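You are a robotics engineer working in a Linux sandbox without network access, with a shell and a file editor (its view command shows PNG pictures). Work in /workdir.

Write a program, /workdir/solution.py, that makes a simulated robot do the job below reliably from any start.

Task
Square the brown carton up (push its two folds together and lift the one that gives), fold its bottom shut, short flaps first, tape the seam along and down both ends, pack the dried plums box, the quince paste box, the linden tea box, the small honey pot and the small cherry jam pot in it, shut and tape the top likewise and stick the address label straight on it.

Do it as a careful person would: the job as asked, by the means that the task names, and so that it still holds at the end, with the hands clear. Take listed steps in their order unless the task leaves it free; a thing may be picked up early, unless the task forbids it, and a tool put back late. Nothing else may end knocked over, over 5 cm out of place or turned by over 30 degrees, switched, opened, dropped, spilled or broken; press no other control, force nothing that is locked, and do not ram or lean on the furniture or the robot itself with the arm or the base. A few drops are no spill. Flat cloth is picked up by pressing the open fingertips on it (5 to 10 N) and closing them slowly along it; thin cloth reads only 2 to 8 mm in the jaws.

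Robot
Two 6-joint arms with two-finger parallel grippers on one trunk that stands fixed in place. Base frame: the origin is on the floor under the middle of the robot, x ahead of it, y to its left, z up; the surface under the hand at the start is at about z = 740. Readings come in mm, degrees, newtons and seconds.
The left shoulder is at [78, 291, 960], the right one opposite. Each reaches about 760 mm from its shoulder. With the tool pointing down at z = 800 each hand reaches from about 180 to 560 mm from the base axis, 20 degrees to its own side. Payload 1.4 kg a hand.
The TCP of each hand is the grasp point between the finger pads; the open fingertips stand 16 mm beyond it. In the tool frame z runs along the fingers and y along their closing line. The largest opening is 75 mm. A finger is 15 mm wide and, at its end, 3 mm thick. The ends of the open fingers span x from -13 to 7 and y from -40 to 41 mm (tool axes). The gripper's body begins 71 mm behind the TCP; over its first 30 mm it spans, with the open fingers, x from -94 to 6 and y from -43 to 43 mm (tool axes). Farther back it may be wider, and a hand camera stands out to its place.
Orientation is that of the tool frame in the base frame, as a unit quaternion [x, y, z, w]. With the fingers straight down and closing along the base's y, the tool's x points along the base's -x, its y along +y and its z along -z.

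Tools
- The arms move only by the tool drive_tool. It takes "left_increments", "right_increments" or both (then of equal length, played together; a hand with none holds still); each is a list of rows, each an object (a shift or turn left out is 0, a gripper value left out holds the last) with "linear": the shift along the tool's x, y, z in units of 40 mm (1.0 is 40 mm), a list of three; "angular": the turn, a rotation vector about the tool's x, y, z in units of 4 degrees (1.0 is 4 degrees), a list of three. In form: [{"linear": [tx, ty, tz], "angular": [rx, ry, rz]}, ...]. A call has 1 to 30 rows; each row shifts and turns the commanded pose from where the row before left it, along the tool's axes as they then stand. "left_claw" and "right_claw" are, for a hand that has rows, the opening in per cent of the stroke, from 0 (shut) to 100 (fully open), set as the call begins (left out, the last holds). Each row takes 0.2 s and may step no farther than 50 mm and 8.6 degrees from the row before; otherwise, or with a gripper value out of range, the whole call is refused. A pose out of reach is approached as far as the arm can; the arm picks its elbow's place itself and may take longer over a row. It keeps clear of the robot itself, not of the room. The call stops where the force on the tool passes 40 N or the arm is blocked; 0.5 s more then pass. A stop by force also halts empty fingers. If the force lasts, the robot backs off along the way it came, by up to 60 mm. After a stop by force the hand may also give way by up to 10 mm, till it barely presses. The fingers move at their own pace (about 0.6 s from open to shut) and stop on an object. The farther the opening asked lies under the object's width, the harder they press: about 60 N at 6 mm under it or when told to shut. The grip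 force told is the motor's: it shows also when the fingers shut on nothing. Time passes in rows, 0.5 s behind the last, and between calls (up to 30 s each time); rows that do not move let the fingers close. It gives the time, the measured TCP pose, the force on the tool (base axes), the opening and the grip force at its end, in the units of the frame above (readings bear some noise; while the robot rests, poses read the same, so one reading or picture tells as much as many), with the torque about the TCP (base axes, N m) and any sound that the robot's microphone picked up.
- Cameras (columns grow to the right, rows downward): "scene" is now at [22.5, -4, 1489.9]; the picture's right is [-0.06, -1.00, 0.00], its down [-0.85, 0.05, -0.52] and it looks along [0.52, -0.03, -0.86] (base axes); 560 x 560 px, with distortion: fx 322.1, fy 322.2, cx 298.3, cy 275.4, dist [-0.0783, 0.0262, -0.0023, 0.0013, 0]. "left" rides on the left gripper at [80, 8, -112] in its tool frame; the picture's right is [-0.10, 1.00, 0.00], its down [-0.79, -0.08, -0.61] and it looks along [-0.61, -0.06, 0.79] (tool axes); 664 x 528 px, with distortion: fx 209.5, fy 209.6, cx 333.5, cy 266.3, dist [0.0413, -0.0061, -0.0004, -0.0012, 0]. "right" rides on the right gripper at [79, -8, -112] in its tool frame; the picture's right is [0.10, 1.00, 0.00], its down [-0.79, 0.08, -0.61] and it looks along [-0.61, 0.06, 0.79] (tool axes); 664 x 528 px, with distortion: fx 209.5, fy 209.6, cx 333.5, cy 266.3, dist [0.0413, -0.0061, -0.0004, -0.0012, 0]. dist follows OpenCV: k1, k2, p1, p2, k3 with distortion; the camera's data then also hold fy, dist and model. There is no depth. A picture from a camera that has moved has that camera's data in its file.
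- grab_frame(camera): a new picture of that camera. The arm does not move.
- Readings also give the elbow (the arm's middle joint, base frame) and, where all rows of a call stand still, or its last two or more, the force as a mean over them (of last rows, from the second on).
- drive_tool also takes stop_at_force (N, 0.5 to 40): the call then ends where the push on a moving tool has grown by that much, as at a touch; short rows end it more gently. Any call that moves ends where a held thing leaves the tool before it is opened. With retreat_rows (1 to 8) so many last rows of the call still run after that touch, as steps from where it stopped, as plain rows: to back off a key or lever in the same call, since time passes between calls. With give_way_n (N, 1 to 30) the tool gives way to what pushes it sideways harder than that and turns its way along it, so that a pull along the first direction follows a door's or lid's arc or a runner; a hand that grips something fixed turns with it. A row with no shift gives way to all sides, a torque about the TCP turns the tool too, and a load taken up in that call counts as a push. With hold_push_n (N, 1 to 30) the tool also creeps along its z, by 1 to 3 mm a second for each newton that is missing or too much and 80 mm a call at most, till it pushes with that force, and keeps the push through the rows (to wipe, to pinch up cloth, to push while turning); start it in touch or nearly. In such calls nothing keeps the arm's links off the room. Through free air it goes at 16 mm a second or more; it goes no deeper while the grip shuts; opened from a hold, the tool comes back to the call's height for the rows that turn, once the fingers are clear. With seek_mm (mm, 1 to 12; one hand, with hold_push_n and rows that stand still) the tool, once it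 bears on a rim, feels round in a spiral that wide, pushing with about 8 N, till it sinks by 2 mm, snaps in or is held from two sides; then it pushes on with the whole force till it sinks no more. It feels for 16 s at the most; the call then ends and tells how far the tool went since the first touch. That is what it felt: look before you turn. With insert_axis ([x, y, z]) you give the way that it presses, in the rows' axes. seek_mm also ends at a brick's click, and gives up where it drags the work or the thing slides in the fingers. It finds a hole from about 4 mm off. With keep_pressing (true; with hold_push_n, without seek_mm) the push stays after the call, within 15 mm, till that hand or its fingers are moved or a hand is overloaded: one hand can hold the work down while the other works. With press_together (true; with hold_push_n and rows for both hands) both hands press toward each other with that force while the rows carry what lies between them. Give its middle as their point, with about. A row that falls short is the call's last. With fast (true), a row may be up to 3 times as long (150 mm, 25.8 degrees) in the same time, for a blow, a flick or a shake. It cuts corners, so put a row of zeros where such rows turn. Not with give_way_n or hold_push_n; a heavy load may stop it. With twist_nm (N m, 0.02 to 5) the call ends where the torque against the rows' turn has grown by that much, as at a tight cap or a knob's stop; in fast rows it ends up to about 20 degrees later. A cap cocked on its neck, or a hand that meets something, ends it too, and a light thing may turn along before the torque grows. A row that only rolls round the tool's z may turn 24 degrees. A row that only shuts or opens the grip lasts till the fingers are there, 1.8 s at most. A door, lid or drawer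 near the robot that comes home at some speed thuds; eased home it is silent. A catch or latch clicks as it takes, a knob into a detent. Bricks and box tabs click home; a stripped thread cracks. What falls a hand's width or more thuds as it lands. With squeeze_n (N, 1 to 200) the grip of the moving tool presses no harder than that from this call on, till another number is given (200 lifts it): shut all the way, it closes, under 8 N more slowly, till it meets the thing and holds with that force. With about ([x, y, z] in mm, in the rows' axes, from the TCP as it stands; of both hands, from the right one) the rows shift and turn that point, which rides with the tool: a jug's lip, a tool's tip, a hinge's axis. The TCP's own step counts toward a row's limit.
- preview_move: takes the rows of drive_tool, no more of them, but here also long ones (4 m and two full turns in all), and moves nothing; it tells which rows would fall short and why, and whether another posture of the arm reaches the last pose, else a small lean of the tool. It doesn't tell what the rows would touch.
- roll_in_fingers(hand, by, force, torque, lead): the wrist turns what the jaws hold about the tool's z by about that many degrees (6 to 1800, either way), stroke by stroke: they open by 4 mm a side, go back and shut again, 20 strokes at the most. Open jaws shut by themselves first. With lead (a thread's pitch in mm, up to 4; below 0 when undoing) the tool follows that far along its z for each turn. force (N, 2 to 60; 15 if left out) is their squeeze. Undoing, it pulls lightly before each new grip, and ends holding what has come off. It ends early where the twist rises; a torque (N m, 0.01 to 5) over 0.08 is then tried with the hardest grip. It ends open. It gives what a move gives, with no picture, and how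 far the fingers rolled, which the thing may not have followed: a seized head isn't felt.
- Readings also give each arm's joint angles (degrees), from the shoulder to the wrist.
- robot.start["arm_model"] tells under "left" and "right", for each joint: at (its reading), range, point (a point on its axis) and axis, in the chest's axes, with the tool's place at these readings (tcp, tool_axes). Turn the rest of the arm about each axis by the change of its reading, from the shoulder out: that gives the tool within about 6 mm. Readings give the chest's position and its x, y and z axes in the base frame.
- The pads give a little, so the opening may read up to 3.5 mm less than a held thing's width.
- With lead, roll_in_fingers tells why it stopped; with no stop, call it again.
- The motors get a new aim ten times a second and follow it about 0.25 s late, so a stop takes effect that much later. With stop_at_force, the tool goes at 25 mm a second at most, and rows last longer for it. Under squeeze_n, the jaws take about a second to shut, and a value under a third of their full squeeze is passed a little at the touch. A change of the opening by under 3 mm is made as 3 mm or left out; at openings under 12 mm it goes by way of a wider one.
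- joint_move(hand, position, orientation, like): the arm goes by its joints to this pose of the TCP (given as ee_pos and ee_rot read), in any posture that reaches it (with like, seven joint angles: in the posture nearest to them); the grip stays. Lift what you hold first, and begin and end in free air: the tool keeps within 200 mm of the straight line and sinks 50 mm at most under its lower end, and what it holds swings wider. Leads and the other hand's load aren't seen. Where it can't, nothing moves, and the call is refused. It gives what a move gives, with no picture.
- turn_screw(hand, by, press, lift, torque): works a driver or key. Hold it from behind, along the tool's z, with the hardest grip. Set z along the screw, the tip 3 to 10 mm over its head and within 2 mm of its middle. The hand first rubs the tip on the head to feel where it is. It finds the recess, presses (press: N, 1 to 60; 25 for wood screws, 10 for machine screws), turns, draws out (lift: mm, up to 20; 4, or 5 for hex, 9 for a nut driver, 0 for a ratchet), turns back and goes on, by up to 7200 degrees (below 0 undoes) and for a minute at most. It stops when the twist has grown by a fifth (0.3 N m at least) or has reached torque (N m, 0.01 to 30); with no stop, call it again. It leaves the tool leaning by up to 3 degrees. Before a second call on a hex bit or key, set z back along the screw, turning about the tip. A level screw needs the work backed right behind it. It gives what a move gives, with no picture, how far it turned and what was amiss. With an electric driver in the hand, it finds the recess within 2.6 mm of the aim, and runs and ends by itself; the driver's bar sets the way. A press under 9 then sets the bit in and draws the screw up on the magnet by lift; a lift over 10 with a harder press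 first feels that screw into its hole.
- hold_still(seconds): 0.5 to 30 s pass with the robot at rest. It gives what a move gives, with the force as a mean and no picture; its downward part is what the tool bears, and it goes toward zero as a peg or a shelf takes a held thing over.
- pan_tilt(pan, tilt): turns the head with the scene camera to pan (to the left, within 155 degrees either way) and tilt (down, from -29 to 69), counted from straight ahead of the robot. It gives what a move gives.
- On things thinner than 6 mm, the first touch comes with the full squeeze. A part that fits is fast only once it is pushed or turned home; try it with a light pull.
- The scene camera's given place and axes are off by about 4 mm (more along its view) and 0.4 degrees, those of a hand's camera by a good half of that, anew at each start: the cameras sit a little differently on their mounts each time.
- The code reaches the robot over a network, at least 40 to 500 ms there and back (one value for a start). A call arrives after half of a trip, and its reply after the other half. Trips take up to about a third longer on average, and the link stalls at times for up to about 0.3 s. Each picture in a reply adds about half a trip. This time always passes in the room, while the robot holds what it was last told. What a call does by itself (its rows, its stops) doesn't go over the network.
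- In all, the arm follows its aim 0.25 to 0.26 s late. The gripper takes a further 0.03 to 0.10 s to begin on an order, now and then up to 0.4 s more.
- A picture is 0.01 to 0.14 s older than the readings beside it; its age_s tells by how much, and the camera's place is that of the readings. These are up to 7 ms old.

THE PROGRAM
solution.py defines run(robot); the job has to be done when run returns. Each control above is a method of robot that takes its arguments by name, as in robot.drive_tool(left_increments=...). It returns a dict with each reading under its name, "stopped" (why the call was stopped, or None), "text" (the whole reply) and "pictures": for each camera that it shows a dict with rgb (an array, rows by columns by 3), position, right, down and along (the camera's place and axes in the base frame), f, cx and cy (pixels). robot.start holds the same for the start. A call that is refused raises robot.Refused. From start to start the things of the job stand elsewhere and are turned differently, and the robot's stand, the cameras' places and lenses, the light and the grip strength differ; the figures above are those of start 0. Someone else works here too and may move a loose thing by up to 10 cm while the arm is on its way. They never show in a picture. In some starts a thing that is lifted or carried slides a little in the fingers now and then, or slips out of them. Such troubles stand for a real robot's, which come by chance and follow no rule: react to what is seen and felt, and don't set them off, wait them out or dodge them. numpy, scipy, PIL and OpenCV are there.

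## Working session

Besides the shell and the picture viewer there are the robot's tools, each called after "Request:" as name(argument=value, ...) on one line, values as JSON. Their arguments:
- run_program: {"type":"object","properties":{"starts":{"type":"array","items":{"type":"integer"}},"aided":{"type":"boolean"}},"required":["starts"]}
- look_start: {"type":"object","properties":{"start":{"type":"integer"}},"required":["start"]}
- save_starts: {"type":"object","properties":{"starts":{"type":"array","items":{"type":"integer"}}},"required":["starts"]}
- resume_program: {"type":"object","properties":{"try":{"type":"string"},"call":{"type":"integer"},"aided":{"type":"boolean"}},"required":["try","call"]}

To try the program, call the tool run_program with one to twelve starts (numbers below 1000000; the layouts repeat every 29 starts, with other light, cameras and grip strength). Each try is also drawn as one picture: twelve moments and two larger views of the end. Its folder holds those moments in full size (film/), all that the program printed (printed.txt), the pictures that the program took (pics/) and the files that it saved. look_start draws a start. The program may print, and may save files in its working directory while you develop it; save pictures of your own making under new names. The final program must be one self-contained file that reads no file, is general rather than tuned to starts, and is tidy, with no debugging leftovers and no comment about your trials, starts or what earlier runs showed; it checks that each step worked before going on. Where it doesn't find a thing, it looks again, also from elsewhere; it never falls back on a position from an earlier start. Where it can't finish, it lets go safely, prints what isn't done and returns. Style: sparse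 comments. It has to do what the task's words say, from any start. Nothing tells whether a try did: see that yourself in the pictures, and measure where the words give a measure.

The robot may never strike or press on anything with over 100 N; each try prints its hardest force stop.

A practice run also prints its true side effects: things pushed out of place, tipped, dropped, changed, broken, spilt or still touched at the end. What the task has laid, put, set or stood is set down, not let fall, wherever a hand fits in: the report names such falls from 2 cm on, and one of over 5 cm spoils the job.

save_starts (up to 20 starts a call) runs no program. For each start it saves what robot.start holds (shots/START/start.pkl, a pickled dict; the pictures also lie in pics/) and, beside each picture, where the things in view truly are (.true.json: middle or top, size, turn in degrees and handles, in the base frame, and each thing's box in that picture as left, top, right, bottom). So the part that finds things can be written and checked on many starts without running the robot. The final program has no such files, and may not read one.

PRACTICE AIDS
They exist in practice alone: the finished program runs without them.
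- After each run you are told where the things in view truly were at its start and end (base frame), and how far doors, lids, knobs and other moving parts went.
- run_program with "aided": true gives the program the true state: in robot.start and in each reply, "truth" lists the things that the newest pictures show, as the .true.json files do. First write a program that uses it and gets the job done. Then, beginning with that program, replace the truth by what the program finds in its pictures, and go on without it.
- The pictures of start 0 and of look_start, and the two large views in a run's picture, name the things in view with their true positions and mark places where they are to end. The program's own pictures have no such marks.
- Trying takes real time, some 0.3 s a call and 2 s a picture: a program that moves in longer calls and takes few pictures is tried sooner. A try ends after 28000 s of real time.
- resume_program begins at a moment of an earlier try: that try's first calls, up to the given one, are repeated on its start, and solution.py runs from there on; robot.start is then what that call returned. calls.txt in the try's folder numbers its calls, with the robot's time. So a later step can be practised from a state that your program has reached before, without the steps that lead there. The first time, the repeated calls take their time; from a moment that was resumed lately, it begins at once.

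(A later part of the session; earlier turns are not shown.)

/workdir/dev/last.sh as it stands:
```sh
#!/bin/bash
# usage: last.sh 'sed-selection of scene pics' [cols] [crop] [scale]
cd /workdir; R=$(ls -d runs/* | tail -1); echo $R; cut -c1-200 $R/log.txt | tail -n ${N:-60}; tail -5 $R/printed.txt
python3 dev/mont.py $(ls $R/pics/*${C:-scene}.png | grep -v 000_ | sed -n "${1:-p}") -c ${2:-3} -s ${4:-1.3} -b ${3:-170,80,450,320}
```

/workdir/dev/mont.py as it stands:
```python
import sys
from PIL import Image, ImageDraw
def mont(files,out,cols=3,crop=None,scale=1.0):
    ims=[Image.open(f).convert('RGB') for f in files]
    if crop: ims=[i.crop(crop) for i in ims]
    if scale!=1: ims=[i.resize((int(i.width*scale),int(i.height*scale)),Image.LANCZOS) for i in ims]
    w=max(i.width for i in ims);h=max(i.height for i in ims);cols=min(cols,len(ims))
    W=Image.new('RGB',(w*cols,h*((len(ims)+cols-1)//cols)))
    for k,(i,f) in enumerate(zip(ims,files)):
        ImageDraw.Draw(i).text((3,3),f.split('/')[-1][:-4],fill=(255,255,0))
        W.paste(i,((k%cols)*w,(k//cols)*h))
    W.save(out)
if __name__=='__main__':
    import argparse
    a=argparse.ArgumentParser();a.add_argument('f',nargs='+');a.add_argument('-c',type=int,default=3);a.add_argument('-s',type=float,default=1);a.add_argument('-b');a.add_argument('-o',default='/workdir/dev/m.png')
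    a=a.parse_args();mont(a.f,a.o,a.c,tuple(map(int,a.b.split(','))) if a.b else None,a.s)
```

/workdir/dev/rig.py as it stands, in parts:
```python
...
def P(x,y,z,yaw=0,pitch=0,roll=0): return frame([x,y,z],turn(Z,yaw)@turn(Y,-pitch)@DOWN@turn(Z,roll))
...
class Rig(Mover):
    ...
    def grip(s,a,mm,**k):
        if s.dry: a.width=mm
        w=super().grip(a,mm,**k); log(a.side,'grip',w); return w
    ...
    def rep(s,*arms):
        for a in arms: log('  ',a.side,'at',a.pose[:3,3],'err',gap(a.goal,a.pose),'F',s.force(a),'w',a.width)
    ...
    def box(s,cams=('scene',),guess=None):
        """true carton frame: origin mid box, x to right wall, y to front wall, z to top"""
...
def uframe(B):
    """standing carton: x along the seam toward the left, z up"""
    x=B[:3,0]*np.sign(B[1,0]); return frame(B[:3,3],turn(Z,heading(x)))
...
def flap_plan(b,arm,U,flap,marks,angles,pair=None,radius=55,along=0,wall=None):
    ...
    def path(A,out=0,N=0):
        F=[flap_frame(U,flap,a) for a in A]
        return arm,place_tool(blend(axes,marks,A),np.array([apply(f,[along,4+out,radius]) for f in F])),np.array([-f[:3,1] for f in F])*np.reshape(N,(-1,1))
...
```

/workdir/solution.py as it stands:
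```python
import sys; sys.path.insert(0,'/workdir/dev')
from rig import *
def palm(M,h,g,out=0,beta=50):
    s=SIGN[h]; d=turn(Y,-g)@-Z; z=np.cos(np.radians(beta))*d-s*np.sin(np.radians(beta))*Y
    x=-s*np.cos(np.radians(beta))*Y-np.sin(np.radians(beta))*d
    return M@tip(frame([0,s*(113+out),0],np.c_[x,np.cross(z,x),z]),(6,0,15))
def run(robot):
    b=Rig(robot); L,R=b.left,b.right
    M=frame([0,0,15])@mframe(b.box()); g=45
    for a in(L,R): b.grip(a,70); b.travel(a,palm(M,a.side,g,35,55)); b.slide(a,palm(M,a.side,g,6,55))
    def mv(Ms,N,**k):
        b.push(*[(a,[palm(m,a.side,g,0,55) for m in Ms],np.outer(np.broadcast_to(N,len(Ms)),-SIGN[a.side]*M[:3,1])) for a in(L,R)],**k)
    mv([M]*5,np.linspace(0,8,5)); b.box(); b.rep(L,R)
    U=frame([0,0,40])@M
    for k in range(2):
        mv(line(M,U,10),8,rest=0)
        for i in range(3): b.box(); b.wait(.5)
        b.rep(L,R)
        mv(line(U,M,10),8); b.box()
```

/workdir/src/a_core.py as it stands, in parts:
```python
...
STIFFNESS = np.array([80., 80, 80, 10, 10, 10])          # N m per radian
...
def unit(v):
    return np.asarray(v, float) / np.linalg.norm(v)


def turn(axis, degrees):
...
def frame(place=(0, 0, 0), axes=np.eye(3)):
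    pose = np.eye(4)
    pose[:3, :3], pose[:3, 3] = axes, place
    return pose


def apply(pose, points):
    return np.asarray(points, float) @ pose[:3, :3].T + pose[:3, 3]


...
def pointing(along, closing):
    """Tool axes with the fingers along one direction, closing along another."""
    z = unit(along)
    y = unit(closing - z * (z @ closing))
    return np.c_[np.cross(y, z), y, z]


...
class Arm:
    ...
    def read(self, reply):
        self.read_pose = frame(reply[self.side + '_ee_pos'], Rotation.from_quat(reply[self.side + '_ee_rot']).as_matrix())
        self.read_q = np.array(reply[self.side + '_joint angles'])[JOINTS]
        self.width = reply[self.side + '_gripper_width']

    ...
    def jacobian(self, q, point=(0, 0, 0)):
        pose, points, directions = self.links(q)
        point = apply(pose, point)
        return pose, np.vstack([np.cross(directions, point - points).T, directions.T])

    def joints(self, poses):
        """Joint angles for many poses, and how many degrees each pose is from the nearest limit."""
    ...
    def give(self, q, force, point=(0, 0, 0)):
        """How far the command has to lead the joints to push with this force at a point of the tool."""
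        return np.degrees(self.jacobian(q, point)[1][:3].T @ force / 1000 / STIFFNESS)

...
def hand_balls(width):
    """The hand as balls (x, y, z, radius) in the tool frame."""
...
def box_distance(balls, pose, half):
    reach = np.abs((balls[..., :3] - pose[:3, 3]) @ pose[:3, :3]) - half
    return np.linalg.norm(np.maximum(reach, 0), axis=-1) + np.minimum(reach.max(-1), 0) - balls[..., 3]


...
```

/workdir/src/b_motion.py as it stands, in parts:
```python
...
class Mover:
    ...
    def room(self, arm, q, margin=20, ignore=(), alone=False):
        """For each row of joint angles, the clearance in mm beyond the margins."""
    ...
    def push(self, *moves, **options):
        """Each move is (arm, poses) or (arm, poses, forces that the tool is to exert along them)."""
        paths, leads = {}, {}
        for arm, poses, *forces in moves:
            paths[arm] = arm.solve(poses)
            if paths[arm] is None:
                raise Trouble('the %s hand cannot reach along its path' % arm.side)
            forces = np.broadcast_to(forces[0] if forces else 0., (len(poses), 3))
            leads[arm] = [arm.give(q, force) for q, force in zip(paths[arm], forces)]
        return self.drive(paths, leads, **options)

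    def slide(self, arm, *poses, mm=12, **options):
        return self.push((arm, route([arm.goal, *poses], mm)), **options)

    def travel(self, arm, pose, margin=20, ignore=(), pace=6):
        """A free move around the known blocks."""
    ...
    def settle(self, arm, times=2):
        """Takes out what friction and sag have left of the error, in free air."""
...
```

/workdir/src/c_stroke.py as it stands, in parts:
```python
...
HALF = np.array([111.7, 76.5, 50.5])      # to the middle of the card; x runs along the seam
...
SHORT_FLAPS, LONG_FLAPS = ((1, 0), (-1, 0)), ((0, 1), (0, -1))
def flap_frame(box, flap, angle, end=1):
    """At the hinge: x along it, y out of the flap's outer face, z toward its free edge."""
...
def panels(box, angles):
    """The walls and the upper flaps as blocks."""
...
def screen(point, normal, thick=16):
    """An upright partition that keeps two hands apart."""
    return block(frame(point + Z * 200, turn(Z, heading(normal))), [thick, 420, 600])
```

```bash
cd /workdir; cat >> src/c_stroke.py <<'EOF'


def best_hold(mover, arms, holds, stages, ignore=('carton',), point=np.zeros(3), excuse=30, penalty=0.):
    """The arm and the tool pose, relative to a moving thing, that leave the most room over all its stages.

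    A stage is (pose of the thing, blocks about it). Parts of the hand within excuse of the point may touch."""
    best = (-np.inf, None, None)
    for arm in arms:
        q, reach = arm.joints(np.array([pose @ holds for pose, _ in stages]))
        score = np.minimum(reach.min(0) * 1.5, 22) - 99 * (np.abs(np.diff(q, axis=0)).max((0, 2), initial=0) > 90)
        good = np.flatnonzero(score > 3)
        if not len(good):
            continue
        away = np.linalg.norm(hand_balls(arm.width)[:, :3] - point, axis=1) < excuse
        excused = np.r_[np.zeros(LINK_BALLS), away * 99., np.zeros(len(arm.load))]
        for row, (_, blocks) in zip(q[:, good], stages):
            balls = arm.balls(row)
            near = [(box_distance(balls, *b) + excused).min(-1) + 8 for b in blocks]
            score[good] = np.min([score[good], mover.room(arm, row, 0, ignore, alone=True) + 10, *near], 0)
        score = score - penalty - np.abs(q - [0, 30, 90, 20, 90, 0]).mean(0) @ [0, .005, .005, .01, .015, .005]
        pick = good[score[good].argmax()]
        best = max(best, (score[pick], arm, holds[pick]), key=lambda b: b[0])
    return best


def flap_holds(flap, radius=50):
    """Pinches of a flap's free edge, in its frame."""
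    half = HALF[abs(flap[0])]
    return np.array([frame([along, 0, radius], turn(Y, slant) @ pointing(-Z, Y * flip))
                     for along in np.linspace(-1, 1, 7) * (half - 24) for slant in range(-90, 91, 10) for flip in (1, -1)])
EOF
cat > /tmp/t1.py <<'EOF'
import sys,os; sys.path[:0]=['/workdir/dev']; os.chdir('/tmp')
from rig import *
class Rb: start=pickle.load(open('/workdir/shots/12/start.pkl','rb'))
b=Rig(Rb); b.left.width=b.right.width=4
for z in (866,794):
 for (x,y,hd) in [(350,-89,104),(400,0,90),(400,0,120),(430,0,120),(400,0,60),(400,0,0)]:
  U=frame([x,y,z],turn(Z,hd))
  for flap in LONG_FLAPS:
    an={f:85 for f in SHORT_FLAPS}; an.update({f:0 for f in LONG_FLAPS}); o=[]
    for top in (45,60,72):
        st=[(flap_frame(U,flap,m),panels(U,{**an,flap:m,**({(0,-flap[1]):min(88,m*1.3)} if 1 else {})})) for m in np.linspace(0,top,5)]
        s,a,h=best_hold(b,b.arms.values(),flap_holds(flap),st)
        o.append('%d: %s %.0f'%(top,a.side[0],s)+' al %.0f sl %.0f'%(h[0,3],np.degrees(np.arctan2(-h[0,2],-h[2,2]))) if a else '-')
    print(z,x,y,hd,flap,*o,sep=' | ')
EOF
time python3 /tmp/t1.py
```

```text
866 | 350 | -89 | 104 | (0, 1) | 45: l 10 al 88 sl 70 | 60: l 10 al 88 sl 70 | 72: l 10 al 88 sl 70
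866 | 350 | -89 | 104 | (0, -1) | 45: l 10 al -88 sl -70 | 60: l 10 al -88 sl -70 | 72: l 10 al -88 sl -60
866 | 400 | 0 | 90 | (0, 1) | 45: l 11 al 88 sl 60 | 60: r 7 al -58 sl -70 | 72: r 2 al -88 sl -90
866 | 400 | 0 | 90 | (0, -1) | 45: r 13 al 88 sl 60 | 60: r 13 al 88 sl 60 | 72: r 11 al 88 sl 50
866 | 400 | 0 | 120 | (0, 1) | 45: l 10 al 88 sl 70 | 60: l 10 al 88 sl 70 | 72: l 10 al 88 sl 70
866 | 400 | 0 | 120 | (0, -1) | 45: l 10 al -88 sl -70 | 60: l 10 al -88 sl -70 | 72: l 10 al -88 sl -60
866 | 430 | 0 | 120 | (0, 1) | 45: l 10 al 88 sl 70 | 60: l 10 al 88 sl 70 | 72: l 10 al 88 sl 70
866 | 430 | 0 | 120 | (0, -1) | 45: l 10 al -88 sl -70 | 60: l 10 al -88 sl -70 | 72: l 10 al -88 sl -60
866 | 400 | 0 | 60 | (0, 1) | 45: r 10 al -88 sl -70 | 60: r 10 al -88 sl -70 | 72: r 10 al -88 sl -70
866 | 400 | 0 | 60 | (0, -1) | 45: r 10 al 88 sl 70 | 60: r 10 al 88 sl 70 | 72: r 10 al 88 sl 60
866 | 400 | 0 | 0 | (0, 1) | 45: r 10 al -88 sl -60 | 60: r 10 al 0 sl -30 | 72: r 7 al -88 sl -50
866 | 400 | 0 | 0 | (0, -1) | 45: l 10 al 88 sl 60 | 60: l 10 al 0 sl 30 | 72: l 7 al 88 sl 50
794 | 350 | -89 | 104 | (0, 1) | 45: l 10 al 88 sl 70 | 60: l 10 al 88 sl 70 | 72: l 10 al 88 sl 70
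794 | 350 | -89 | 104 | (0, -1) | 45: r 12 al 88 sl -0 | 60: r 12 al 88 sl -0 | 72: r 11 al 88 sl 50
794 | 400 | 0 | 90 | (0, 1) | 45: r 13 al -88 sl -60 | 60: r 10 al -88 sl -70 | 72: r -9 al -29 sl -80
794 | 400 | 0 | 90 | (0, -1) | 45: r 13 al 88 sl 60 | 60: r 13 al 88 sl 60 | 72: r 9 al 88 sl 60
794 | 400 | 0 | 120 | (0, 1) | 45: l 10 al 88 sl 70 | 60: l 10 al 88 sl 70 | 72: l 10 al 88 sl 60
794 | 400 | 0 | 120 | (0, -1) | 45: l 10 al -88 sl -70 | 60: l 10 al 29 sl -30 | 72: l 4 al -88 sl -40
794 | 430 | 0 | 120 | (0, 1) | 45: l 10 al 88 sl 70 | 60: l 10 al 88 sl 70 | 72: l 10 al 88 sl 70
794 | 430 | 0 | 120 | (0, -1) | 45: l 10 al -88 sl -70 | 60: l 10 al -88 sl -60 | 72: l 4 al -88 sl -40
794 | 400 | 0 | 60 | (0, 1) | 45: r 10 al -88 sl -70 | 60: r 10 al -88 sl -70 | 72: r 10 al -88 sl -60
794 | 400 | 0 | 60 | (0, -1) | 45: r 10 al 88 sl 70 | 60: r 10 al -29 sl 30 | 72: r 4 al 88 sl 40
794 | 400 | 0 | 0 | (0, 1) | 45: r 10 al 29 sl -30 | 60: r 10 al 29 sl -30 | 72: r 1 al -88 sl -30
794 | 400 | 0 | 0 | (0, -1) | 45: l 10 al -29 sl 30 | 60: l 10 al -29 sl 30 | 72: l 1 al 88 sl 30
real	0m5.910s
user	0m5.830s
sys	0m0.118s
```

```bash
cd /workdir; python3 - <<'EOF'
s=open('src/a_core.py').read()
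s=s.replace('''        """How far the command has to lead the joints to push with this force at a point of the tool."""
        return np.degrees(self.jacobian(q, point)[1][:3].T @ force / 1000 / STIFFNESS)''','''        """How far the command has to lead the joints to exert a force (and a torque, in N mm) at a point of the tool."""
        return np.degrees(self.jacobian(q, point)[1][:len(force)].T @ force / 1000 / STIFFNESS)''')
open('src/a_core.py','w').write(s)
s=open('src/b_motion.py').read()
s=s.replace('''            forces = np.broadcast_to(forces[0] if forces else 0., (len(poses), 3))''','''            forces = np.asarray(forces[0] if forces else np.zeros(3), float)
            forces = np.broadcast_to(forces, (len(poses), forces.shape[-1]))''')
open('src/b_motion.py','w').write(s)
EOF
cat >> dev/rig.py <<'EOF'
HOME={'left':P(300,230,1030,0,10),'right':P(300,-230,1030,0,10)}
def home(b,*arms):
    for a in arms or b.arms.values(): b.travel(a,HOME[a.side])
def pinch_fold(b,U,flap,an,marks,N=6,tq=250,arms=None):
    for a in b.arms.values(): a.w0,a.width=a.width,4
    o=(0,-flap[1]); top=marks[-1]
    st=[(flap_frame(U,flap,m),panels(U,{**an,flap:m,o:max(an[o],min(88,m*1.3)) if an[o]>20 else 0})) for m in np.linspace(an[flap],top,5)]
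    s,a,h=best_hold(b,arms or b.arms.values(),flap_holds(flap),st)
    for x in b.arms.values(): x.width=x.w0
    (print if b.dry else log)(flap,a.side,'%.0f'%s,h[:3,3],h[:3,2]*100,h[:3,0]*100)
    at=lambda m:flap_frame(U,flap,m)@h
    m0=an[flap]; b.grip(a,30); b.travel(a,at(m0)@frame([0,0,-65])); b.slide(a,at(m0)); b.settle(a); b.grip(a,0); b.box()
    def W(m):
        F=flap_frame(U,flap,m); f=-Z*N; ax=np.cross(F[:3,1],F[:3,2])
        return np.r_[f,np.cross(F[:3,3]-at(m)[:3,3],f)+ax*tq]
    for m in marks:
        A=np.linspace(m0,m,5)[1:]; b.push((a,[at(x) for x in A],[W(x) for x in A])); m0=m
        b.box(); b.rep(a)
    b.push((a,[at(m)]*2)); b.grip(a,16); b.slide(a,at(m)@frame([0,0,-70])); b.box()
    return a
EOF
cat > solution.py <<'EOF'
import sys; sys.path.insert(0,'/workdir/dev')
from rig import *
def run(robot):
    b=Rig(robot); L,R=b.left,b.right
    home(b); U=uframe(b.box())
    an={f:82 for f in SHORT_FLAPS}; an.update({f:0 for f in LONG_FLAPS})
    a=pinch_fold(b,U,(0,-1),an,[0.1,10,20,30,45,60,72]); home(b,a)
    U=uframe(b.box()); an[(0,-1)]=40
    a=pinch_fold(b,U,(0,1),an,[0.1,15,30,45,60,72]); home(b,a); b.box()
EOF
python3 dev/dry.py 36 138
```

```text
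(0, -1) right 6 [87.7  0.  50. ] [-50.    0.  -86.6] [-86.6   0.   50. ]
TROUBLE the right hand cannot reach a pose [('solution.py', 7), ('rig.py', 131), ('b_motion.py', 98)]
row 0 of 1 q [-0.7 40.2 50.5 97.8 61.2 72.6] at [ 455.  -187.9 1022.9]
```

```bash
cd /workdir; python3 - <<'EOF'
s=open('src/c_stroke.py').read()
s=s.replace('''A stage is (pose of the thing, blocks about it). Parts''','''A stage is (pose of the thing, mm that the tool stands back, blocks about it). Parts''')
s=s.replace("np.array([pose @ holds for pose, _ in stages])","np.array([pose @ holds @ frame(-Z * back) for pose, back, _ in stages])")
s=s.replace("for row, (_, blocks) in zip(q[:, good], stages):","for row, (_, _, blocks) in zip(q[:, good], stages):")
open('src/c_stroke.py','w').write(s)
s=open('dev/rig.py').read()
s=s.replace("st=[(flap_frame(U,flap,m),panels(U,{**an,flap:m,o:max(an[o],min(88,m*1.3)) if an[o]>20 else 0})) for m in np.linspace(an[flap],top,5)]",
"st=[(flap_frame(U,flap,m),0,panels(U,{**an,flap:m,o:max(an[o],min(88,m*1.3)) if an[o]>20 else 0})) for m in np.linspace(an[flap],top,5)]\n    st=[(st[0][0],65,[])]+st+[(st[-1][0],70,[])]")
open('dev/rig.py','w').write(s)
EOF
python3 dev/dry.py 36 138
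```

```text
(0, -1) left -1 [-87.7   0.   50. ] [ 86.6   0.  -50. ] [-50.    0.  -86.6]
(0, 1) left 9 [87.7  0.  50. ] [-94.    0.  -34.2] [ 34.2   0.  -94. ]
dry ok
```

```bash
cd /workdir; cat > solution.py <<'EOF'
import sys; sys.path.insert(0,'/workdir/dev')
from rig import *
def run(robot):
    b=Rig(robot); L,R=b.left,b.right
    home(b); U=uframe(b.box())
    an={f:82 for f in SHORT_FLAPS}; an.update({f:0 for f in LONG_FLAPS})
    a=pinch_fold(b,U,(0,1),an,[0.1,10,20,30,45,60,72]); home(b,a)
    U=uframe(b.box()); an[(0,1)]=40
    a=pinch_fold(b,U,(0,-1),an,[0.1,15,30,45,60,72]); home(b,a); b.box()
EOF
python3 dev/dry.py 36 138
```

```text
(0, 1) left 9 [87.7  0.  50. ] [-98.5   0.  -17.4] [ 17.4   0.  -98.5]
(0, -1) left 7 [-87.7   0.   50. ] [ 76.6   0.  -64.3] [-64.3   0.  -76.6]
dry ok
```

Request:
resume_program(try="036_start12", call=138, aided=true)

```text
start 12: the program ran to its end; ended at 388 s after 84 calls; force stops 0; side effects: sk prunes on the floor; picture: runs/039_start12/film.png
truly, at the start (base frame, mm): brown carton middle [440.0, 25.0, 742.0], turned -90.0 degrees; dried plums box middle [327.0, 244.0, 758.0], turned 77.0 degrees; brown carton inside top [395.0, 25.0, 818.0], turned -90.0 degrees; quince paste box middle [357.0, 420.0, 754.0], turned -6.0 degrees; linden tea box middle [530.0, 435.0, 760.0], turned -176.0 degrees; small honey pot middle [483.0, -488.0, 761.0], turned 83.0 degrees; small cherry jam pot middle [563.0, -473.0, 761.0], turned 130.0 degrees; address label middle [550.0, 240.0, 815.0], turned -90.0 degrees; red tape gun middle [456.0, -341.0, 769.0], turned 2.0 degrees; brown carton left bottom flap middle [355.0, 60.0, 748.0], turned to 0.0 degrees (shut 90.0, open 0.0); brown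 carton front bottom flap middle [351.0, 25.0, 742.0], turned to 0.0 degrees (shut 90.0, open 0.0); brown carton left wall middle [440.0, 60.0, 748.0], turned to 2.0 degrees (shut 90.0, open 0.0); brown carton right bottom flap middle [355.0, -160.0, 744.0], turned to -0.0 degrees (shut 90.0, open 0.0); brown carton left top flap middle [525.0, 60.0, 748.0], turned to 0.0 degrees (shut 90.0, open 0.0); brown carton back bottom flap middle [351.0, -125.0, 751.0], turned to 0.0 degrees (shut 90.0, open 0.0); label feeder middle [576.0, 240.0, 777.0], turned -90.0 degrees
truly, at the end (base frame, mm): brown carton middle [301.0, 217.0, 853.0], turned 53.0 degrees; dried plums box middle [215.0, 213.0, 26.0], turned 156.0 degrees; brown carton inside top [383.0, 252.0, 854.0], turned 53.0 degrees; small honey pot middle [483.0, -488.0, 761.0], turned 83.0 degrees; small cherry jam pot middle [563.0, -473.0, 761.0], turned 130.0 degrees; address label middle [551.0, 240.0, 820.0], turned -90.0 degrees; brown carton left wall middle [347.0, 278.0, 965.0], turned to 89.5 degrees (shut 90.0, open 0.0); brown carton left top flap middle [279.0, 329.0, 964.0], turned to 1.6 degrees (shut 90.0, open 0.0); brown carton left bottom flap middle [387.0, 248.0, 927.0], turned to 85.4 degrees (shut 90.0, open 0.0); brown carton front top flap middle [231.0, 271.0, 853.0], turned to 1.4 degrees (shut 90.0, open 0.0); brown carton front bottom flap middle [380.0, 183.0, 854.0], turned to 31.0 degrees (shut 90.0, open 0.0); brown carton back wall middle [393.0, 341.0, 854.0], turned to 90.5 degrees (shut 90.0, open 0.0); brown carton back top flap middle [321.0, 393.0, 854.0], turned to 1.4 degrees (shut 90.0, open 0.0); brown carton back bottom flap middle [464.0, 287.0, 854.0], turned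 to 0.9 degrees (shut 90.0, open 0.0); brown carton right bottom flap middle [389.0, 249.0, 780.0], turned to 83.9 degrees (shut 90.0, open 0.0); brown carton right wall middle [348.0, 280.0, 742.0], turned to 89.5 degrees (shut 90.0, open 0.0)
truly, parts that move: brown carton left bottom flap turns from 90 (shut) to 0 (open) degrees: 0 at the start, 0 to 88.3 on the way, 85.4 at the end; brown carton front bottom flap turns from 90 (shut) to 0 (open) degrees: 0 at the start, -0.5 to 72.6 on the way, 31 at the end; brown carton left wall turns from 90 (shut) to 0 (open) degrees: 2 at the start, 2 to 91.2 on the way, 89.5 at the end; brown carton right bottom flap turns from 90 (shut) to 0 (open) degrees: -0 at the start, -0 to 88.9 on the way, 83.9 at the end; brown carton left top flap turns from 90 (shut) to 0 (open) degrees: 0 at the start, 0 to 3.9 on the way, 1.6 at the end; brown carton back bottom flap turns from 90 (shut) to 0 (open) degrees: 0 at the start, 0 to 0.9 on the way, 0.9 at the end; brown carton right wall turns from 90 (shut) to 0 (open) degrees: 89.3 at the start, 89 to 91.2 on the way, 89.5 at the end; brown carton back wall turns from 90 (shut) to 0 (open) degrees: 90.7 at the start, 88.8 to 91 on the way, 90.5 at the end
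```

```bash
cd /workdir; dev/last.sh '2p;4p;6p;8p;9p;10p' 3 150,60,450,330 1.3
```

```text
runs/039_start12
resumed /workdir/runs/038_start12/state.pkl
#0 t=292 BOX a=89.3 [350.7 -90.7 866.2] x [ 25. -97.   0.] z [  -0.   -0. -100.] res 0.7 lb=81 rb=83
(0, 1) left 9 [87.7  0.  50. ] [-98.5   0.  -17.4] [ 17.4   0.  -98.5]
left grip 29.9
left grip 2.6
#1 t=307 BOX a=89.2 [352.7 -90.5 866.3] x [ 25. -97.  -0.] z [   0.    0. -100.] res 0.8 lb=81 rb=83
#2 t=310 BOX a=89.2 [353.2 -90.7 866.2] x [ 25. -97.  -0.] z [  -0.    0. -100.] res 0.5 lb=81 rb=83
   left at [256.8 -24.9 962.6] err [ 1.9  0.1 -4.   0.3  1.2  0.7] F [-0.8 -0.5 -8.9] w 2.6
#3 t=313 BOX a=90.3 [354.5 -92.9 866.2] x [ 25. -97.  -0.] z [  -0.    0. -100.] res 0.6 fb=10 lb=81 rb=83
   left at [267.  -24.2 962.9] err [ 3.8 -1.3 -2.9  0.2  0.9  0.1] F [-0.7 -1.1 -9. ] w 2.6
#4 t=316 BOX a=90.3 [354.6 -92.9 866.2] x [ 25. -97.  -0.] z [  -0.    0. -100.] res 0.6 fb=20 lb=81 rb=83
   left at [274.8 -22.2 961. ] err [ 3.5 -1.4 -2.6  0.1  0.6  0. ] F [-0.9 -0.1 -8.5] w 2.6
#5 t=319 BOX a=90.4 [368.2 -90.7 867.2] x [ 28. -96.   1.] z [  -0.   -1. -100.] res 0.6 fb=25 lb=82 rb=84
   left at [290.8 -20.3 960.6] err [11.9 -1.4  0.6  0.1 -3.8  1.3] F [-3.8  4.4 -6.7] w 2.9
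#6 t=322 BOX a=90.6 [362.1 -93.2 866.2] x [ 27. -96.  -0.] z [  -0.    0. -100.] res 0.5 fb=44 ft=2 lb=86 rb=87
   left at [297.3 -19.4 950.7] err [ 8.3 -3.2 -1.3 -0.  -0.2  1.1] F [-1.8  3.  -7.3] w 2.6
#7 t=325 BOX a=90.6 [361.7 -93.4 866.2] x [ 27. -96.  -0.] z [  -0.    0. -100.] res 0.6 fb=60 ft=2 lb=87 rb=88
   left at [304.7 -17.2 940.6] err [ 8.  -3.  -1.1 -0.1  0.5  1.3] F [-1.4  2.  -8. ] w 2.6
#8 t=328 BOX a=90.7 [361.3 -93.9 866.3] x [ 26. -97.  -0.] z [   0.    0. -100.] res 0.6 bt=3 fb=73 ft=3 lb=88 rb=89
   left at [308.1 -16.2 931. ] err [ 7.3 -3.1 -1.2 -0.2  0.9  1.1] F [-1.2  2.  -8.3] w 2.6
left grip 15.7
#9 t=334 BOX a=89.6 [308.6 -33.2 866.5] x [-33. -95.   0.] z [  -0.    0. -100.] res 0.7 fb=58 lb=88 rb=87
   TEXT heard: thud, thud
#10 t=342 BOX a=89.0 [299.2 292.1 921.2] x [ 34. -31. -89.] z [-76.  47. -46.] res 0.6 fb=32 lb=86 rb=83
(0, -1) left -2 [29.2  0.  50. ] [ 50.    0.  -86.6] [-86.6   0.  -50. ]
left grip 30.2
left grip 0.0
#11 t=357 BOX a=89.2 [340.2 278.3 854.6] x [   1.    1. -100.] z [-81.  59.   0.] res 0.6 fb=32 lb=86 rb=84
#12 t=360 BOX a=89.2 [340.2 278.3 854.6] x [   1.    1. -100.] z [-81.  59.   0.] res 0.6 fb=32 lb=86 rb=84
   left at [ 370.   330.7 1017.5] err [-2.5  2.1 -4.2  0.6  0.8  0.1] F [ 0.8 -0.1 -3.5] w 0.0
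#13 t=363 BOX a=89.2 [340.2 278.3 854.6] x [   1.    1. -100.] z [-81.  59.   0.] res 0.6 fb=32 lb=86 rb=84
   left at [ 353.3  320.2 1001.4] err [-10.5   1.1 -18.6  -1.1   4.4   1. ] F [-0.6 -0.8  0.9] w 0.0
#14 t=366 BOX a=89.2 [340.2 278.2 854.6] x [   1.    1. -100.] z [-81.  59.   0.] res 0.6 fb=32 lb=86 rb=84
   left at [340.1 309.2 990.7] err [-15.6  -1.  -24.3  -1.7   6.    0.8] F [-2.3 -1.   3.6] w 0.0
#15 t=369 BOX a=89.2 [340.3 278.8 854.6] x [   1.    1. -100.] z [-81.  59.  -0.] res 0.6 fb=32 lb=86 rb=84
   left at [332.8 301.7 979.9] err [-15.8  -0.8 -27.2  -1.5   6.2   0.3] F [-2.5 -1.1  3.1] w 0.0
#16 t=372 BOX a=89.2 [340.3 278.9 854.6] x [   1.    1. -100.] z [-80.  59.  -0.] res 0.6 fb=32 lb=86 rb=84
   left at [335.1 296.8 974.4] err [ -8.2   0.1 -22.3  -1.2   4.5  -0.2] F [-4.8 -2.2  2.4] w 0.0
#17 t=375 BOX a=89.5 [347.3 279.  854.2] x [   1.    1. -100.] z [-80.  60.   0.] res 0.5 fb=31 lb=85 lt=4 rb=84
   left at [339.9 296.  978.4] err [-0.4  2.4 -8.7  0.1  1.6  1.3] F [-2.4 -2.1 -3.5] w 0.0
left grip 15.9
#18 t=382 BOX a=89.5 [347.2 278.9 854.2] x [   1.    1. -100.] z [-80.  60.   0.] res 0.6 fb=31 lb=85 lt=2 rb=84
#19 t=388 BOX a=89.5 [347.2 278.9 854.2] x [   1.    1. -100.] z [-80.  60.   0.] res 0.6 fb=31 lb=85 lt=2 rb=84
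```

View /workdir/dev/m.png

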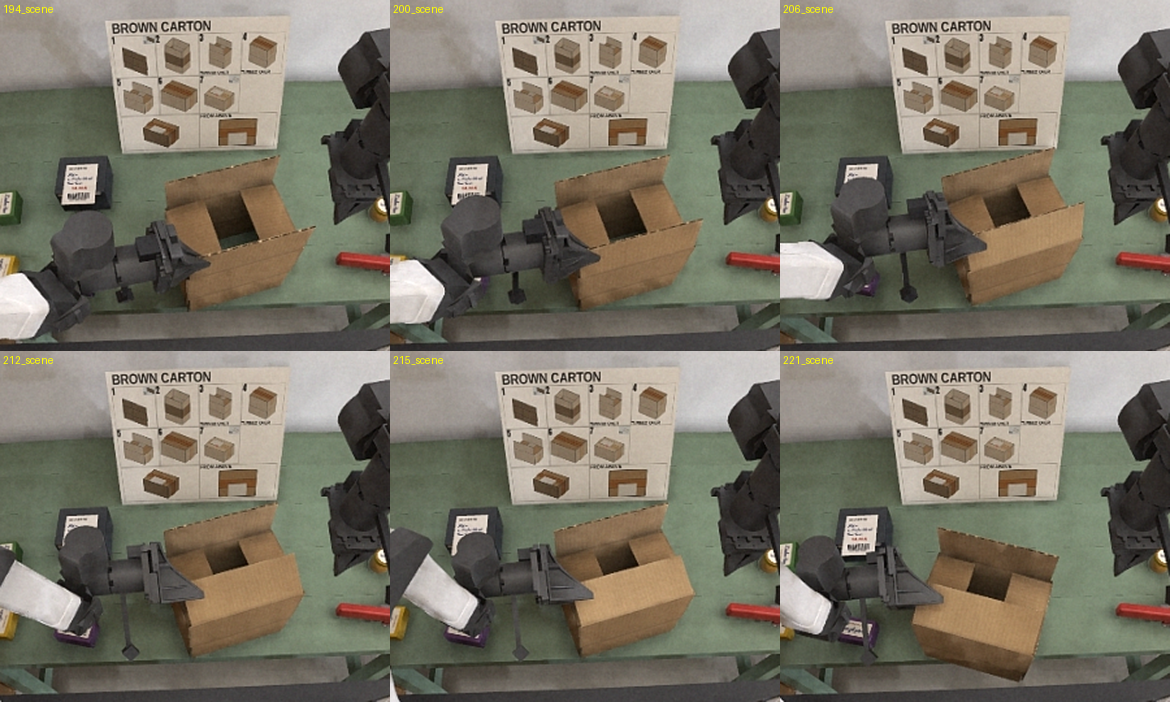

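```bash
cd /workdir; python3 - <<'EOF'
s=open('dev/rig.py').read()
s=s.replace("    b.push((a,[at(m)]*2)); b.grip(a,16); b.slide(a,at(m)@frame([0,0,-70])); b.box()",
"    r=.6*(m-7)+3; b.push((a,[at(x) for x in np.linspace(m,r,8)])); b.grip(a,36); b.slide(a,at(r)@frame([0,0,-70])); b.box()")
s=s.replace("+[(st[-1][0],70,[])]","+[(flap_frame(U,flap,.6*top),70,[])]")
s=s.replace("def pinch_fold(b,U,flap,an,marks,N=6,tq=250,arms=None):","def pinch_fold(b,U,flap,an,marks,N=6,tq=250,arms=None,U2=None):")
s=s.replace("    def W(m):","    if U2 is not None:\n        T=at(m0); U=U2; b.slide(a,frame([0,0,2])@T,frame([0,0,2])@at(m0),at(m0),mm=8); b.box()\n    def W(m):")
open('dev/rig.py','w').write(s)
EOF
cat > solution.py <<'EOF'
import sys; sys.path.insert(0,'/workdir/dev')
from rig import *
def run(robot):
    b=Rig(robot); L,R=b.left,b.right
    home(b); U=uframe(b.box())
    an={f:82 for f in SHORT_FLAPS}; an.update({f:0 for f in LONG_FLAPS})
    U2=frame([430,-30,U[2,3]],turn(Z,118))
    a=pinch_fold(b,U,(0,1),an,[20,45,80],U2=U2,arms=[L])
    U=uframe(b.box(guess=U2)); an[(0,1)]=43
    a=pinch_fold(b,U,(0,-1),an,[30,60,80],arms=[L]); home(b,a); b.box()
EOF
python3 dev/dry.py 36 138
```

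```text
(0, 1) left 3 [87.7  0.  50. ] [-98.5   0.  -17.4] [ 17.4   0.  -98.5]
(0, -1) left -1 [-87.7   0.   50. ] [ 86.6   0.  -50. ] [-50.    0.  -86.6]
dry ok
```

Request:
resume_program(try="036_start12", call=138, aided=true)

```text
start 12: the program ran to its end; ended at 366 s after 64 calls; force stops 0; side effects: none; picture: runs/040_start12/film.png
truly, at the start (base frame, mm): brown carton middle [440.0, 25.0, 742.0], turned -90.0 degrees; dried plums box middle [327.0, 244.0, 758.0], turned 77.0 degrees; brown carton inside top [395.0, 25.0, 818.0], turned -90.0 degrees; quince paste box middle [357.0, 420.0, 754.0], turned -6.0 degrees; linden tea box middle [530.0, 435.0, 760.0], turned -176.0 degrees; small honey pot middle [483.0, -488.0, 761.0], turned 83.0 degrees; small cherry jam pot middle [563.0, -473.0, 761.0], turned 130.0 degrees; address label middle [550.0, 240.0, 815.0], turned -90.0 degrees; red tape gun middle [456.0, -341.0, 769.0], turned 2.0 degrees; brown carton left bottom flap middle [355.0, 60.0, 748.0], turned to 0.0 degrees (shut 90.0, open 0.0); brown carton front bottom flap middle [351.0, 25.0, 742.0], turned to 0.0 degrees (shut 90.0, open 0.0); brown carton left wall middle [440.0, 60.0, 748.0], turned to 2.0 degrees (shut 90.0, open 0.0); brown carton right bottom flap middle [355.0, -160.0, 744.0], turned to -0.0 degrees (shut 90.0, open 0.0); brown carton left top flap middle [525.0, 60.0, 748.0], turned to 0.0 degrees (shut 90.0, open 0.0); brown carton back bottom flap middle [351.0, -125.0, 751.0], turned to 0.0 degrees (shut 90.0, open 0.0); label feeder middle [576.0, 240.0, 777.0], turned -90.0 degrees
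truly, at the end (base frame, mm): brown carton middle [400.0, -78.0, 861.0], turned -48.0 degrees; dried plums box middle [327.0, 244.0, 758.0], turned 77.0 degrees; quince paste box middle [357.0, 420.0, 754.0], turned -6.0 degrees; linden tea box middle [530.0, 435.0, 760.0], turned -176.0 degrees; small honey pot middle [483.0, -488.0, 761.0], turned 83.0 degrees; small cherry jam pot middle [563.0, -473.0, 761.0], turned 130.0 degrees; address label middle [550.0, 240.0, 815.0], turned -90.0 degrees; brown carton front bottom flap middle [416.0, -64.0, 942.0], turned to 39.6 degrees (shut 90.0, open 0.0); brown carton left wall middle [383.0, 57.0, 863.0], turned to 90.2 degrees (shut 90.0, open 0.0); brown carton left bottom flap middle [406.0, 27.0, 913.0], turned to 85.5 degrees (shut 90.0, open 0.0); brown carton right bottom flap middle [504.0, -83.0, 914.0], turned to 86.3 degrees (shut 90.0, open 0.0); brown carton front top flap middle [386.0, -92.0, 779.0], turned to -36.1 degrees (shut 90.0, open 0.0); brown carton back bottom flap middle [498.0, 11.0, 951.0], turned to 27.1 degrees (shut 90.0, open 0.0); brown carton left top flap middle [379.0, 65.0, 780.0], turned to -14.8 degrees (shut 90.0, open 0.0); brown carton right wall middle [532.0, -110.0, 865.0], turned to 90.2 degrees (shut 90.0, open 0.0); brown carton back wall middle [514.0, 25.0, 867.0], turned to 89.8 degrees (shut 90.0, open 0.0)
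truly, parts that move: brown carton left bottom flap turns from 90 (shut) to 0 (open) degrees: 0 at the start, 0 to 91.9 on the way, 85.5 at the end; brown carton front bottom flap turns from 90 (shut) to 0 (open) degrees: 0 at the start, -0.1 to 76.9 on the way, 39.6 at the end; brown carton left wall turns from 90 (shut) to 0 (open) degrees: 2 at the start, 2 to 90.5 on the way, 90.2 at the end; brown carton right bottom flap turns from 90 (shut) to 0 (open) degrees: -0 at the start, -0 to 88.7 on the way, 86.3 at the end; brown carton left top flap turns from 90 (shut) to 0 (open) degrees: 0 at the start, -34.3 to 1.3 on the way, -14.8 at the end; brown carton back bottom flap turns from 90 (shut) to 0 (open) degrees: 0 at the start, 0 to 50.6 on the way, 27.1 at the end; brown carton right wall turns from 90 (shut) to 0 (open) degrees: 89.3 at the start, 87.4 to 90.5 on the way, 90.2 at the end; brown carton back wall turns from 90 (shut) to 0 (open) degrees: 90.7 at the start, 89.5 to 92.6 on the way, 89.8 at the end
```

```bash
cd /workdir; dev/last.sh '3p;6p;7p;9p;12p;14p' 3 150,60,450,330 1.3
```

```text
runs/040_start12
resumed /workdir/runs/038_start12/state.pkl
#0 t=292 BOX a=89.3 [350.7 -90.7 866.2] x [ 25. -97.   0.] z [  -0.   -0. -100.] res 0.7 lb=81 rb=83
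(0, 1) left 3 [87.7  0.  50. ] [-98.5   0.  -17.4] [ 17.4   0.  -98.5]
left grip 29.9
left grip 2.6
#1 t=307 BOX a=89.1 [349.9 -91.3 867. ] x [ 24. -97.  -0.] z [   1.    0. -100.] res 0.6 lb=81 rb=83
#2 t=311 BOX a=87.4 [430.  -34.1 867.5] x [ 46. -89.   1.] z [   0.   -1. -100.] res 0.6 lb=81 rb=83
#3 t=315 BOX a=90.0 [429.9 -36.4 867. ] x [ 45. -89.   0.] z [   0.   -1. -100.] res 0.7 fb=20 lb=82 rb=83
   left at [337.6  16.1 960.9] err [ 1.1 -3.4 -2.7 -0.1  0.6 -0.7] F [-1.3  2.1 -8. ] w 2.6
#4 t=318 BOX a=89.9 [452.4 -30.4 872.8] x [ 48. -87.   4.] z [  -1.   -5. -100.] res 0.6 fb=38 lb=86 rb=86
   left at [380.3  32.1 968.7] err [27.7  4.1 16.7 -0.1 -9.7  3.8] F [-5.6  0.7 -9.8] w 3.2
#5 t=321 BOX a=89.1 [444.9 -28.4 868.5] x [ 49. -87.   2.] z [   1.   -2. -100.] res 0.7 fb=77 lb=92 rb=89
   left at [374.2  34.4 927.4] err [ 9.4 -0.1  2.  -0.1 -2.6  1.4] F [-1.7  1.  -8.4] w 2.6
left grip 35.4
#6 t=329 BOX a=88.6 [435.6 -30.9 866.3] x [ 47. -88.  -0.] z [  -0.   -0. -100.] res 0.5 fb=41 lb=88 rb=85
#7 t=329 BOX a=88.6 [435.6 -30.9 866.3] x [ 47. -88.  -0.] z [  -0.   -0. -100.] res 0.5 fb=41 lb=88 rb=85
(0, -1) left -1 [-87.7   0.   50. ] [ 86.6   0.  -50. ] [-50.    0.  -86.6]
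left grip 29.6
left grip 2.6
#8 t=343 BOX a=88.6 [437.5 -29.8 866.5] x [ 47. -88.  -0.] z [  -0.    0. -100.] res 0.5 fb=41 lb=88 rb=84
#9 t=346 BOX a=89.4 [436.3 -31.6 866.3] x [ 46. -89.   0.] z [  -0.   -0. -100.] res 0.8 bb=29 fb=39 lb=86 rb=85
   left at [439.4  71.4 958.6] err [-0.5  0.7 -1.5 -0.4  1.  -0.1] F [  4.2  -2.4 -10.2] w 2.6
#10 t=349 BOX a=89.5 [443.7 -44.2 877. ] x [ 44. -90.   3.] z [ 10.   2. -99.] res 0.6 bb=49 bt=2 fb=40 ft=-7 lb=86 rb=87
   left at [425.6  52.5 953.2] err [ 1.9 -9.7 11.5 -5.6  1.4 -0.9] F [-12.9   8.8  -2.2] w 3.5
#11 t=352 BOX a=88.8 [472.5 -55.7 895.7] x [ 42. -89.  18.] z [ 50.   7. -86.] res 0.7 bb=51 fb=40 ft=-70 lb=87 lt=-34 rb=88
   left at [418.3  39.5 962.3] err [ -0.2 -19.9  36.9  -9.2  -3.6  -3.6] F [ -2.8   4.9 -10.5] w 2.6
left grip 35.7
#12 t=360 BOX a=90.2 [457.3 -26.8 864.3] x [ 67. -74.   1.] z [   3.    2. -100.] res 0.6 bb=27 bt=2 fb=40 ft=-36 lb=86 lt=-15 rb=86
#13 t=366 BOX a=90.2 [457.2 -26.8 864.3] x [ 67. -75.   1.] z [   3.    2. -100.] res 0.6 bb=27 fb=40 ft=-36 lb=86 lt=-15 rb=86
```

View /workdir/dev/m.png

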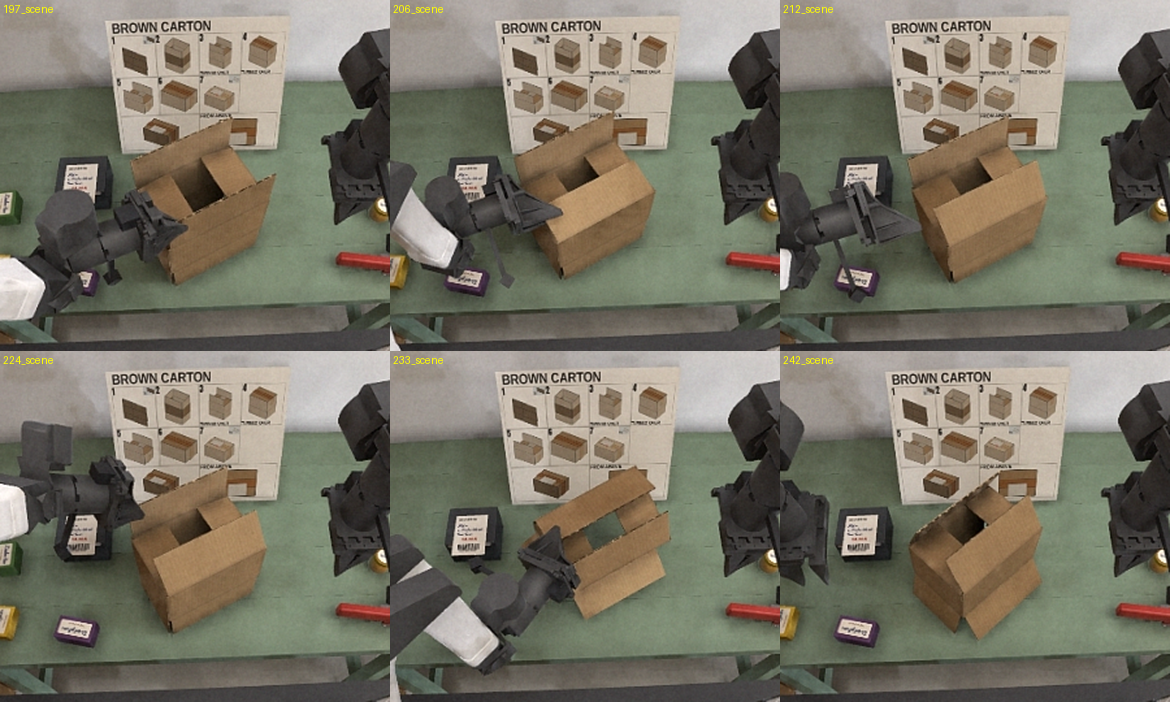

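```bash
cd /workdir; python3 - <<'EOF'
s=open('dev/rig.py').read()
s=s.replace("{**an,flap:m,o:max(an[o],min(88,m*1.3)) if an[o]>20 else 0}","{**an,flap:m}")
open('dev/rig.py','w').write(s)
s=open('src/c_stroke.py').read()
s=s.replace("def flap_holds(flap, radius=50):","def flap_holds(flap):").replace("for flip in (1, -1)])","for flip in (1, -1)\n                     for radius in (52, 40)])")
open('src/c_stroke.py','w').write(s)
EOF
grep -n "grab\|hold" runs/040*/calls.txt | sed -n 1,10p | cut -c1-100
cat > /tmp/t1.py <<'EOF'
import sys,os; sys.path[:0]=['/workdir/dev']; os.chdir('/tmp')
from rig import *
class Rb: start=pickle.load(open('/workdir/shots/12/start.pkl','rb'))
b=Rig(Rb); b.left.width=b.right.width=4
for z in (866,794):
 for (x,y,hd) in [(400,0,90),(400,0,105),(400,0,120),(430,-30,120),(430,-30,135),(380,0,135)]:
  U=frame([x,y,z],turn(Z,hd)); o=[]
  for flap in LONG_FLAPS:
    for oa in (0,42):
      an={f:85 for f in SHORT_FLAPS}; an.update({f:oa for f in LONG_FLAPS}); top=78
      st=[(flap_frame(U,flap,m),0,panels(U,{**an,flap:m})) for m in np.linspace(0,top,5)]
      st=[(st[0][0],60,[])]+st+[(st[2][0],60,[])]
      t=''
      for a in b.arms.values():
        s,a,h=best_hold(b,[a],flap_holds(flap),st)
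        t+=' %s%3.0f(%3.0f,%3.0f,%+d)'%(a.side[0],s,h[0,3],np.degrees(np.arctan2(-h[0,2],-h[2,2])),h[1,1]) if a else ' -'
      o.append(t)
  print(z,x,y,hd,*o,sep='|')
EOF
time python3 /tmp/t1.py
```

```text
17:17 51.0 s grab_frame
28:28 78.0 s grab_frame
30:30 82.5 s grab_frame
32:32 87.2 s grab_frame
34:34 92.0 s grab_frame
37:37 101.0 s grab_frame
39:39 104.5 s grab_frame
41:41 110.2 s grab_frame
44:44 117.9 s grab_frame
46:46 121.9 s grab_frame
866|400|0|90| l -8(  0, 80,-1) r -8(  0,-80,+1)| l-10( 29, 90,-1) r-10(-29,-90,+1)| l  7(-88,-60,-1) r  7( 88, 60,+1)| l  7(-88,-60,-1) r  7( 88, 60,+1)
866|400|0|105| l  8( 88, 80,-1) r-19( 88,-80,+1)| l  8( 88, 80,-1) r-29( 88,-80,+1)| l -8(-88,-50,+1) r -9(  0, 70,-1)| l -7(-88,-40,+1) r-16(-29, 50,+1)
866|400|0|120| l  4( 88, 70,-1) -| l  1( 88, 70,-1) -| l -8(-88,-50,+1) -| l -7(-88,-40,+1) -
866|430|-30|120| l  5( 88, 70,-1) -| l  4( 88, 80,-1) -| l -3(-88,-60,+1) -| l -2(-88,-60,+1) -
866|430|-30|135| l  4( 88, 70,-1) -| l  2( 88, 70,-1) -| l -0(-88,-70,+1) -| l  2(-88,-70,+1) -
866|380|0|135| l -4( 88, 60,-1) -| l -2( 88, 60,-1) -| l -4(-88,-60,+1) -| l -2(-88,-60,+1) -
794|400|0|90| l -9(  0, 80,-1) r -9(  0,-80,+1)| l-12(  0, 80,-1) r-12(  0,-80,+1)| l  3(-88,-70,-1) r  3( 88, 70,+1)| l  3(-88,-70,-1) r  3( 88, 70,+1)
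794|400|0|105| l  1( 88, 70,-1) r-20( 88,-80,+1)| l -2( 88, 70,-1) r-29( 88,-80,+1)| l-18(  0,-20,+1) r -1( 58, 50,+1)| l -8(  0,-30,+1) r -1( 58, 50,+1)
794|400|0|120| l -4( 88, 60,-1) -| l -2( 88, 60,-1) -| l-16(-88, -0,+1) -| l -8(  0,-30,+1) -
794|430|-30|120| l -4( 88, 60,-1) -| l -2( 88, 60,-1) -| l-10(-88,-40,+1) -| l -7(-88,-40,+1) -
794|430|-30|135| l -8( 88, 50,-1) -| l -7( 88, 40,-1) -| l -8(-88,-50,+1) -| l -7(-88,-40,+1) -
794|380|0|135| l-10( 88, 40,-1) -| l -7( 88, 40,-1) -| l-17(-29,-20,+1) -| l -8(  0,-30,+1) -
real	0m6.863s
user	0m6.785s
sys	0m0.125s
```

```bash
cd /workdir
cat >> dev/rig.py <<'EOF'
def long_flaps(b,U,U2,an,N=8,tq=250):
    L,R=b.left,b.right; near,far=LONG_FLAPS; top=78
    w=L.width; L.width=4
    st=[(flap_frame(U2,near,m),0,panels(U2,{**an,near:m,far:50})) for m in np.linspace(0,top,5)]
    st=[(flap_frame(U,near,0),65,[]),(flap_frame(U,near,0),0,[])]+st+[(flap_frame(U2,near,45),70,[])]
    s,a,h=best_hold(b,[L],flap_holds(near),st); L.width=w
    (print if b.dry else log)('%.0f'%s,h[:3,3],h[:3,2]*100,h[:3,0]*100)
    at=lambda m,U=U2:flap_frame(U,near,m)@h
    b.grip(L,30); b.travel(L,at(0,U)@frame([0,0,-65])); b.slide(L,at(0,U)); b.settle(L); b.grip(L,0)
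    b.slide(L,frame([0,0,2])@at(0,U),frame([0,0,2])@at(0),at(0),mm=8); b.box(guess=U2)
    def W(m):
        F=flap_frame(U2,near,m); f=-Z*N; ax=np.cross(F[:3,1],F[:3,2])
        return np.r_[f,np.cross(F[:3,3]-at(m)[:3,3],f)+ax*tq]
    def fold(m0,m): A=np.linspace(m0,m,int(abs(m-m0)/3)+2)[1:]; b.push((L,[at(x) for x in A],[W(x) for x in A]))
    fold(0,50); U3=uframe(b.box())
    wall=screen(apply(U3,[55,45,0]),unit(U3[:3,:3]@[1,1,0]))
    p=flap_plan(b,R,U3,far,[0,30,60,90],{**an,near:50},along=0,wall=wall)
    b.grip(R,0); b.travel(R,p([0],25)[1][0]); b.slide(R,p([0],2)[1][0])
    for A in(np.arange(0,45,4),np.arange(48,93,4)):
        b.push(p(A,0,np.interp(A,[0,8,90],[0,3,6]))); b.box(); b.rep(L,R)
    b.push(p(np.arange(90,48,-5),0,0)); b.push(p([45],25)); b.slide(R,frame([0,0,50])@R.goal); home(b,R)
    fold(50,top); b.box()
    b.push((L,[at(x) for x in np.linspace(top,46,8)])); b.grip(L,36); b.slide(L,at(46)@frame([0,0,-70])); home(b,L); return b.box()
EOF
cat > solution.py <<'EOF'
import sys; sys.path.insert(0,'/workdir/dev')
from rig import *
def run(robot):
    b=Rig(robot); L,R=b.left,b.right
    home(b); U=uframe(b.box())
    an={f:82 for f in SHORT_FLAPS}; an.update({f:0 for f in LONG_FLAPS})
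    long_flaps(b,U,frame([420,-40,U[2,3]],turn(Z,113)),an)
EOF
python3 dev/dry.py 36 138
```

```text
6 [87.7  0.  40. ] [-98.5   0.  -17.4] [ 17.4   0.  -98.5]
right (0, -1) [-2.9 -5.8 -4.1 -6.3] (lean 84 to 101, x to -141) (lean 72 to 103, x to -137) (lean 72 to 103, x to -156) (lean 72 to 103, x to -149)
TROUBLE the right hand cannot reach along its path [('solution.py', 7), ('rig.py', 163), ('b_motion.py', 92), ('b_motion.py', 85)]
row 4 of 5 q [ 15.3  64.2  13.8  94.7  18.2 -39.4] at [ 476.1  -31.6 1030. ]
```

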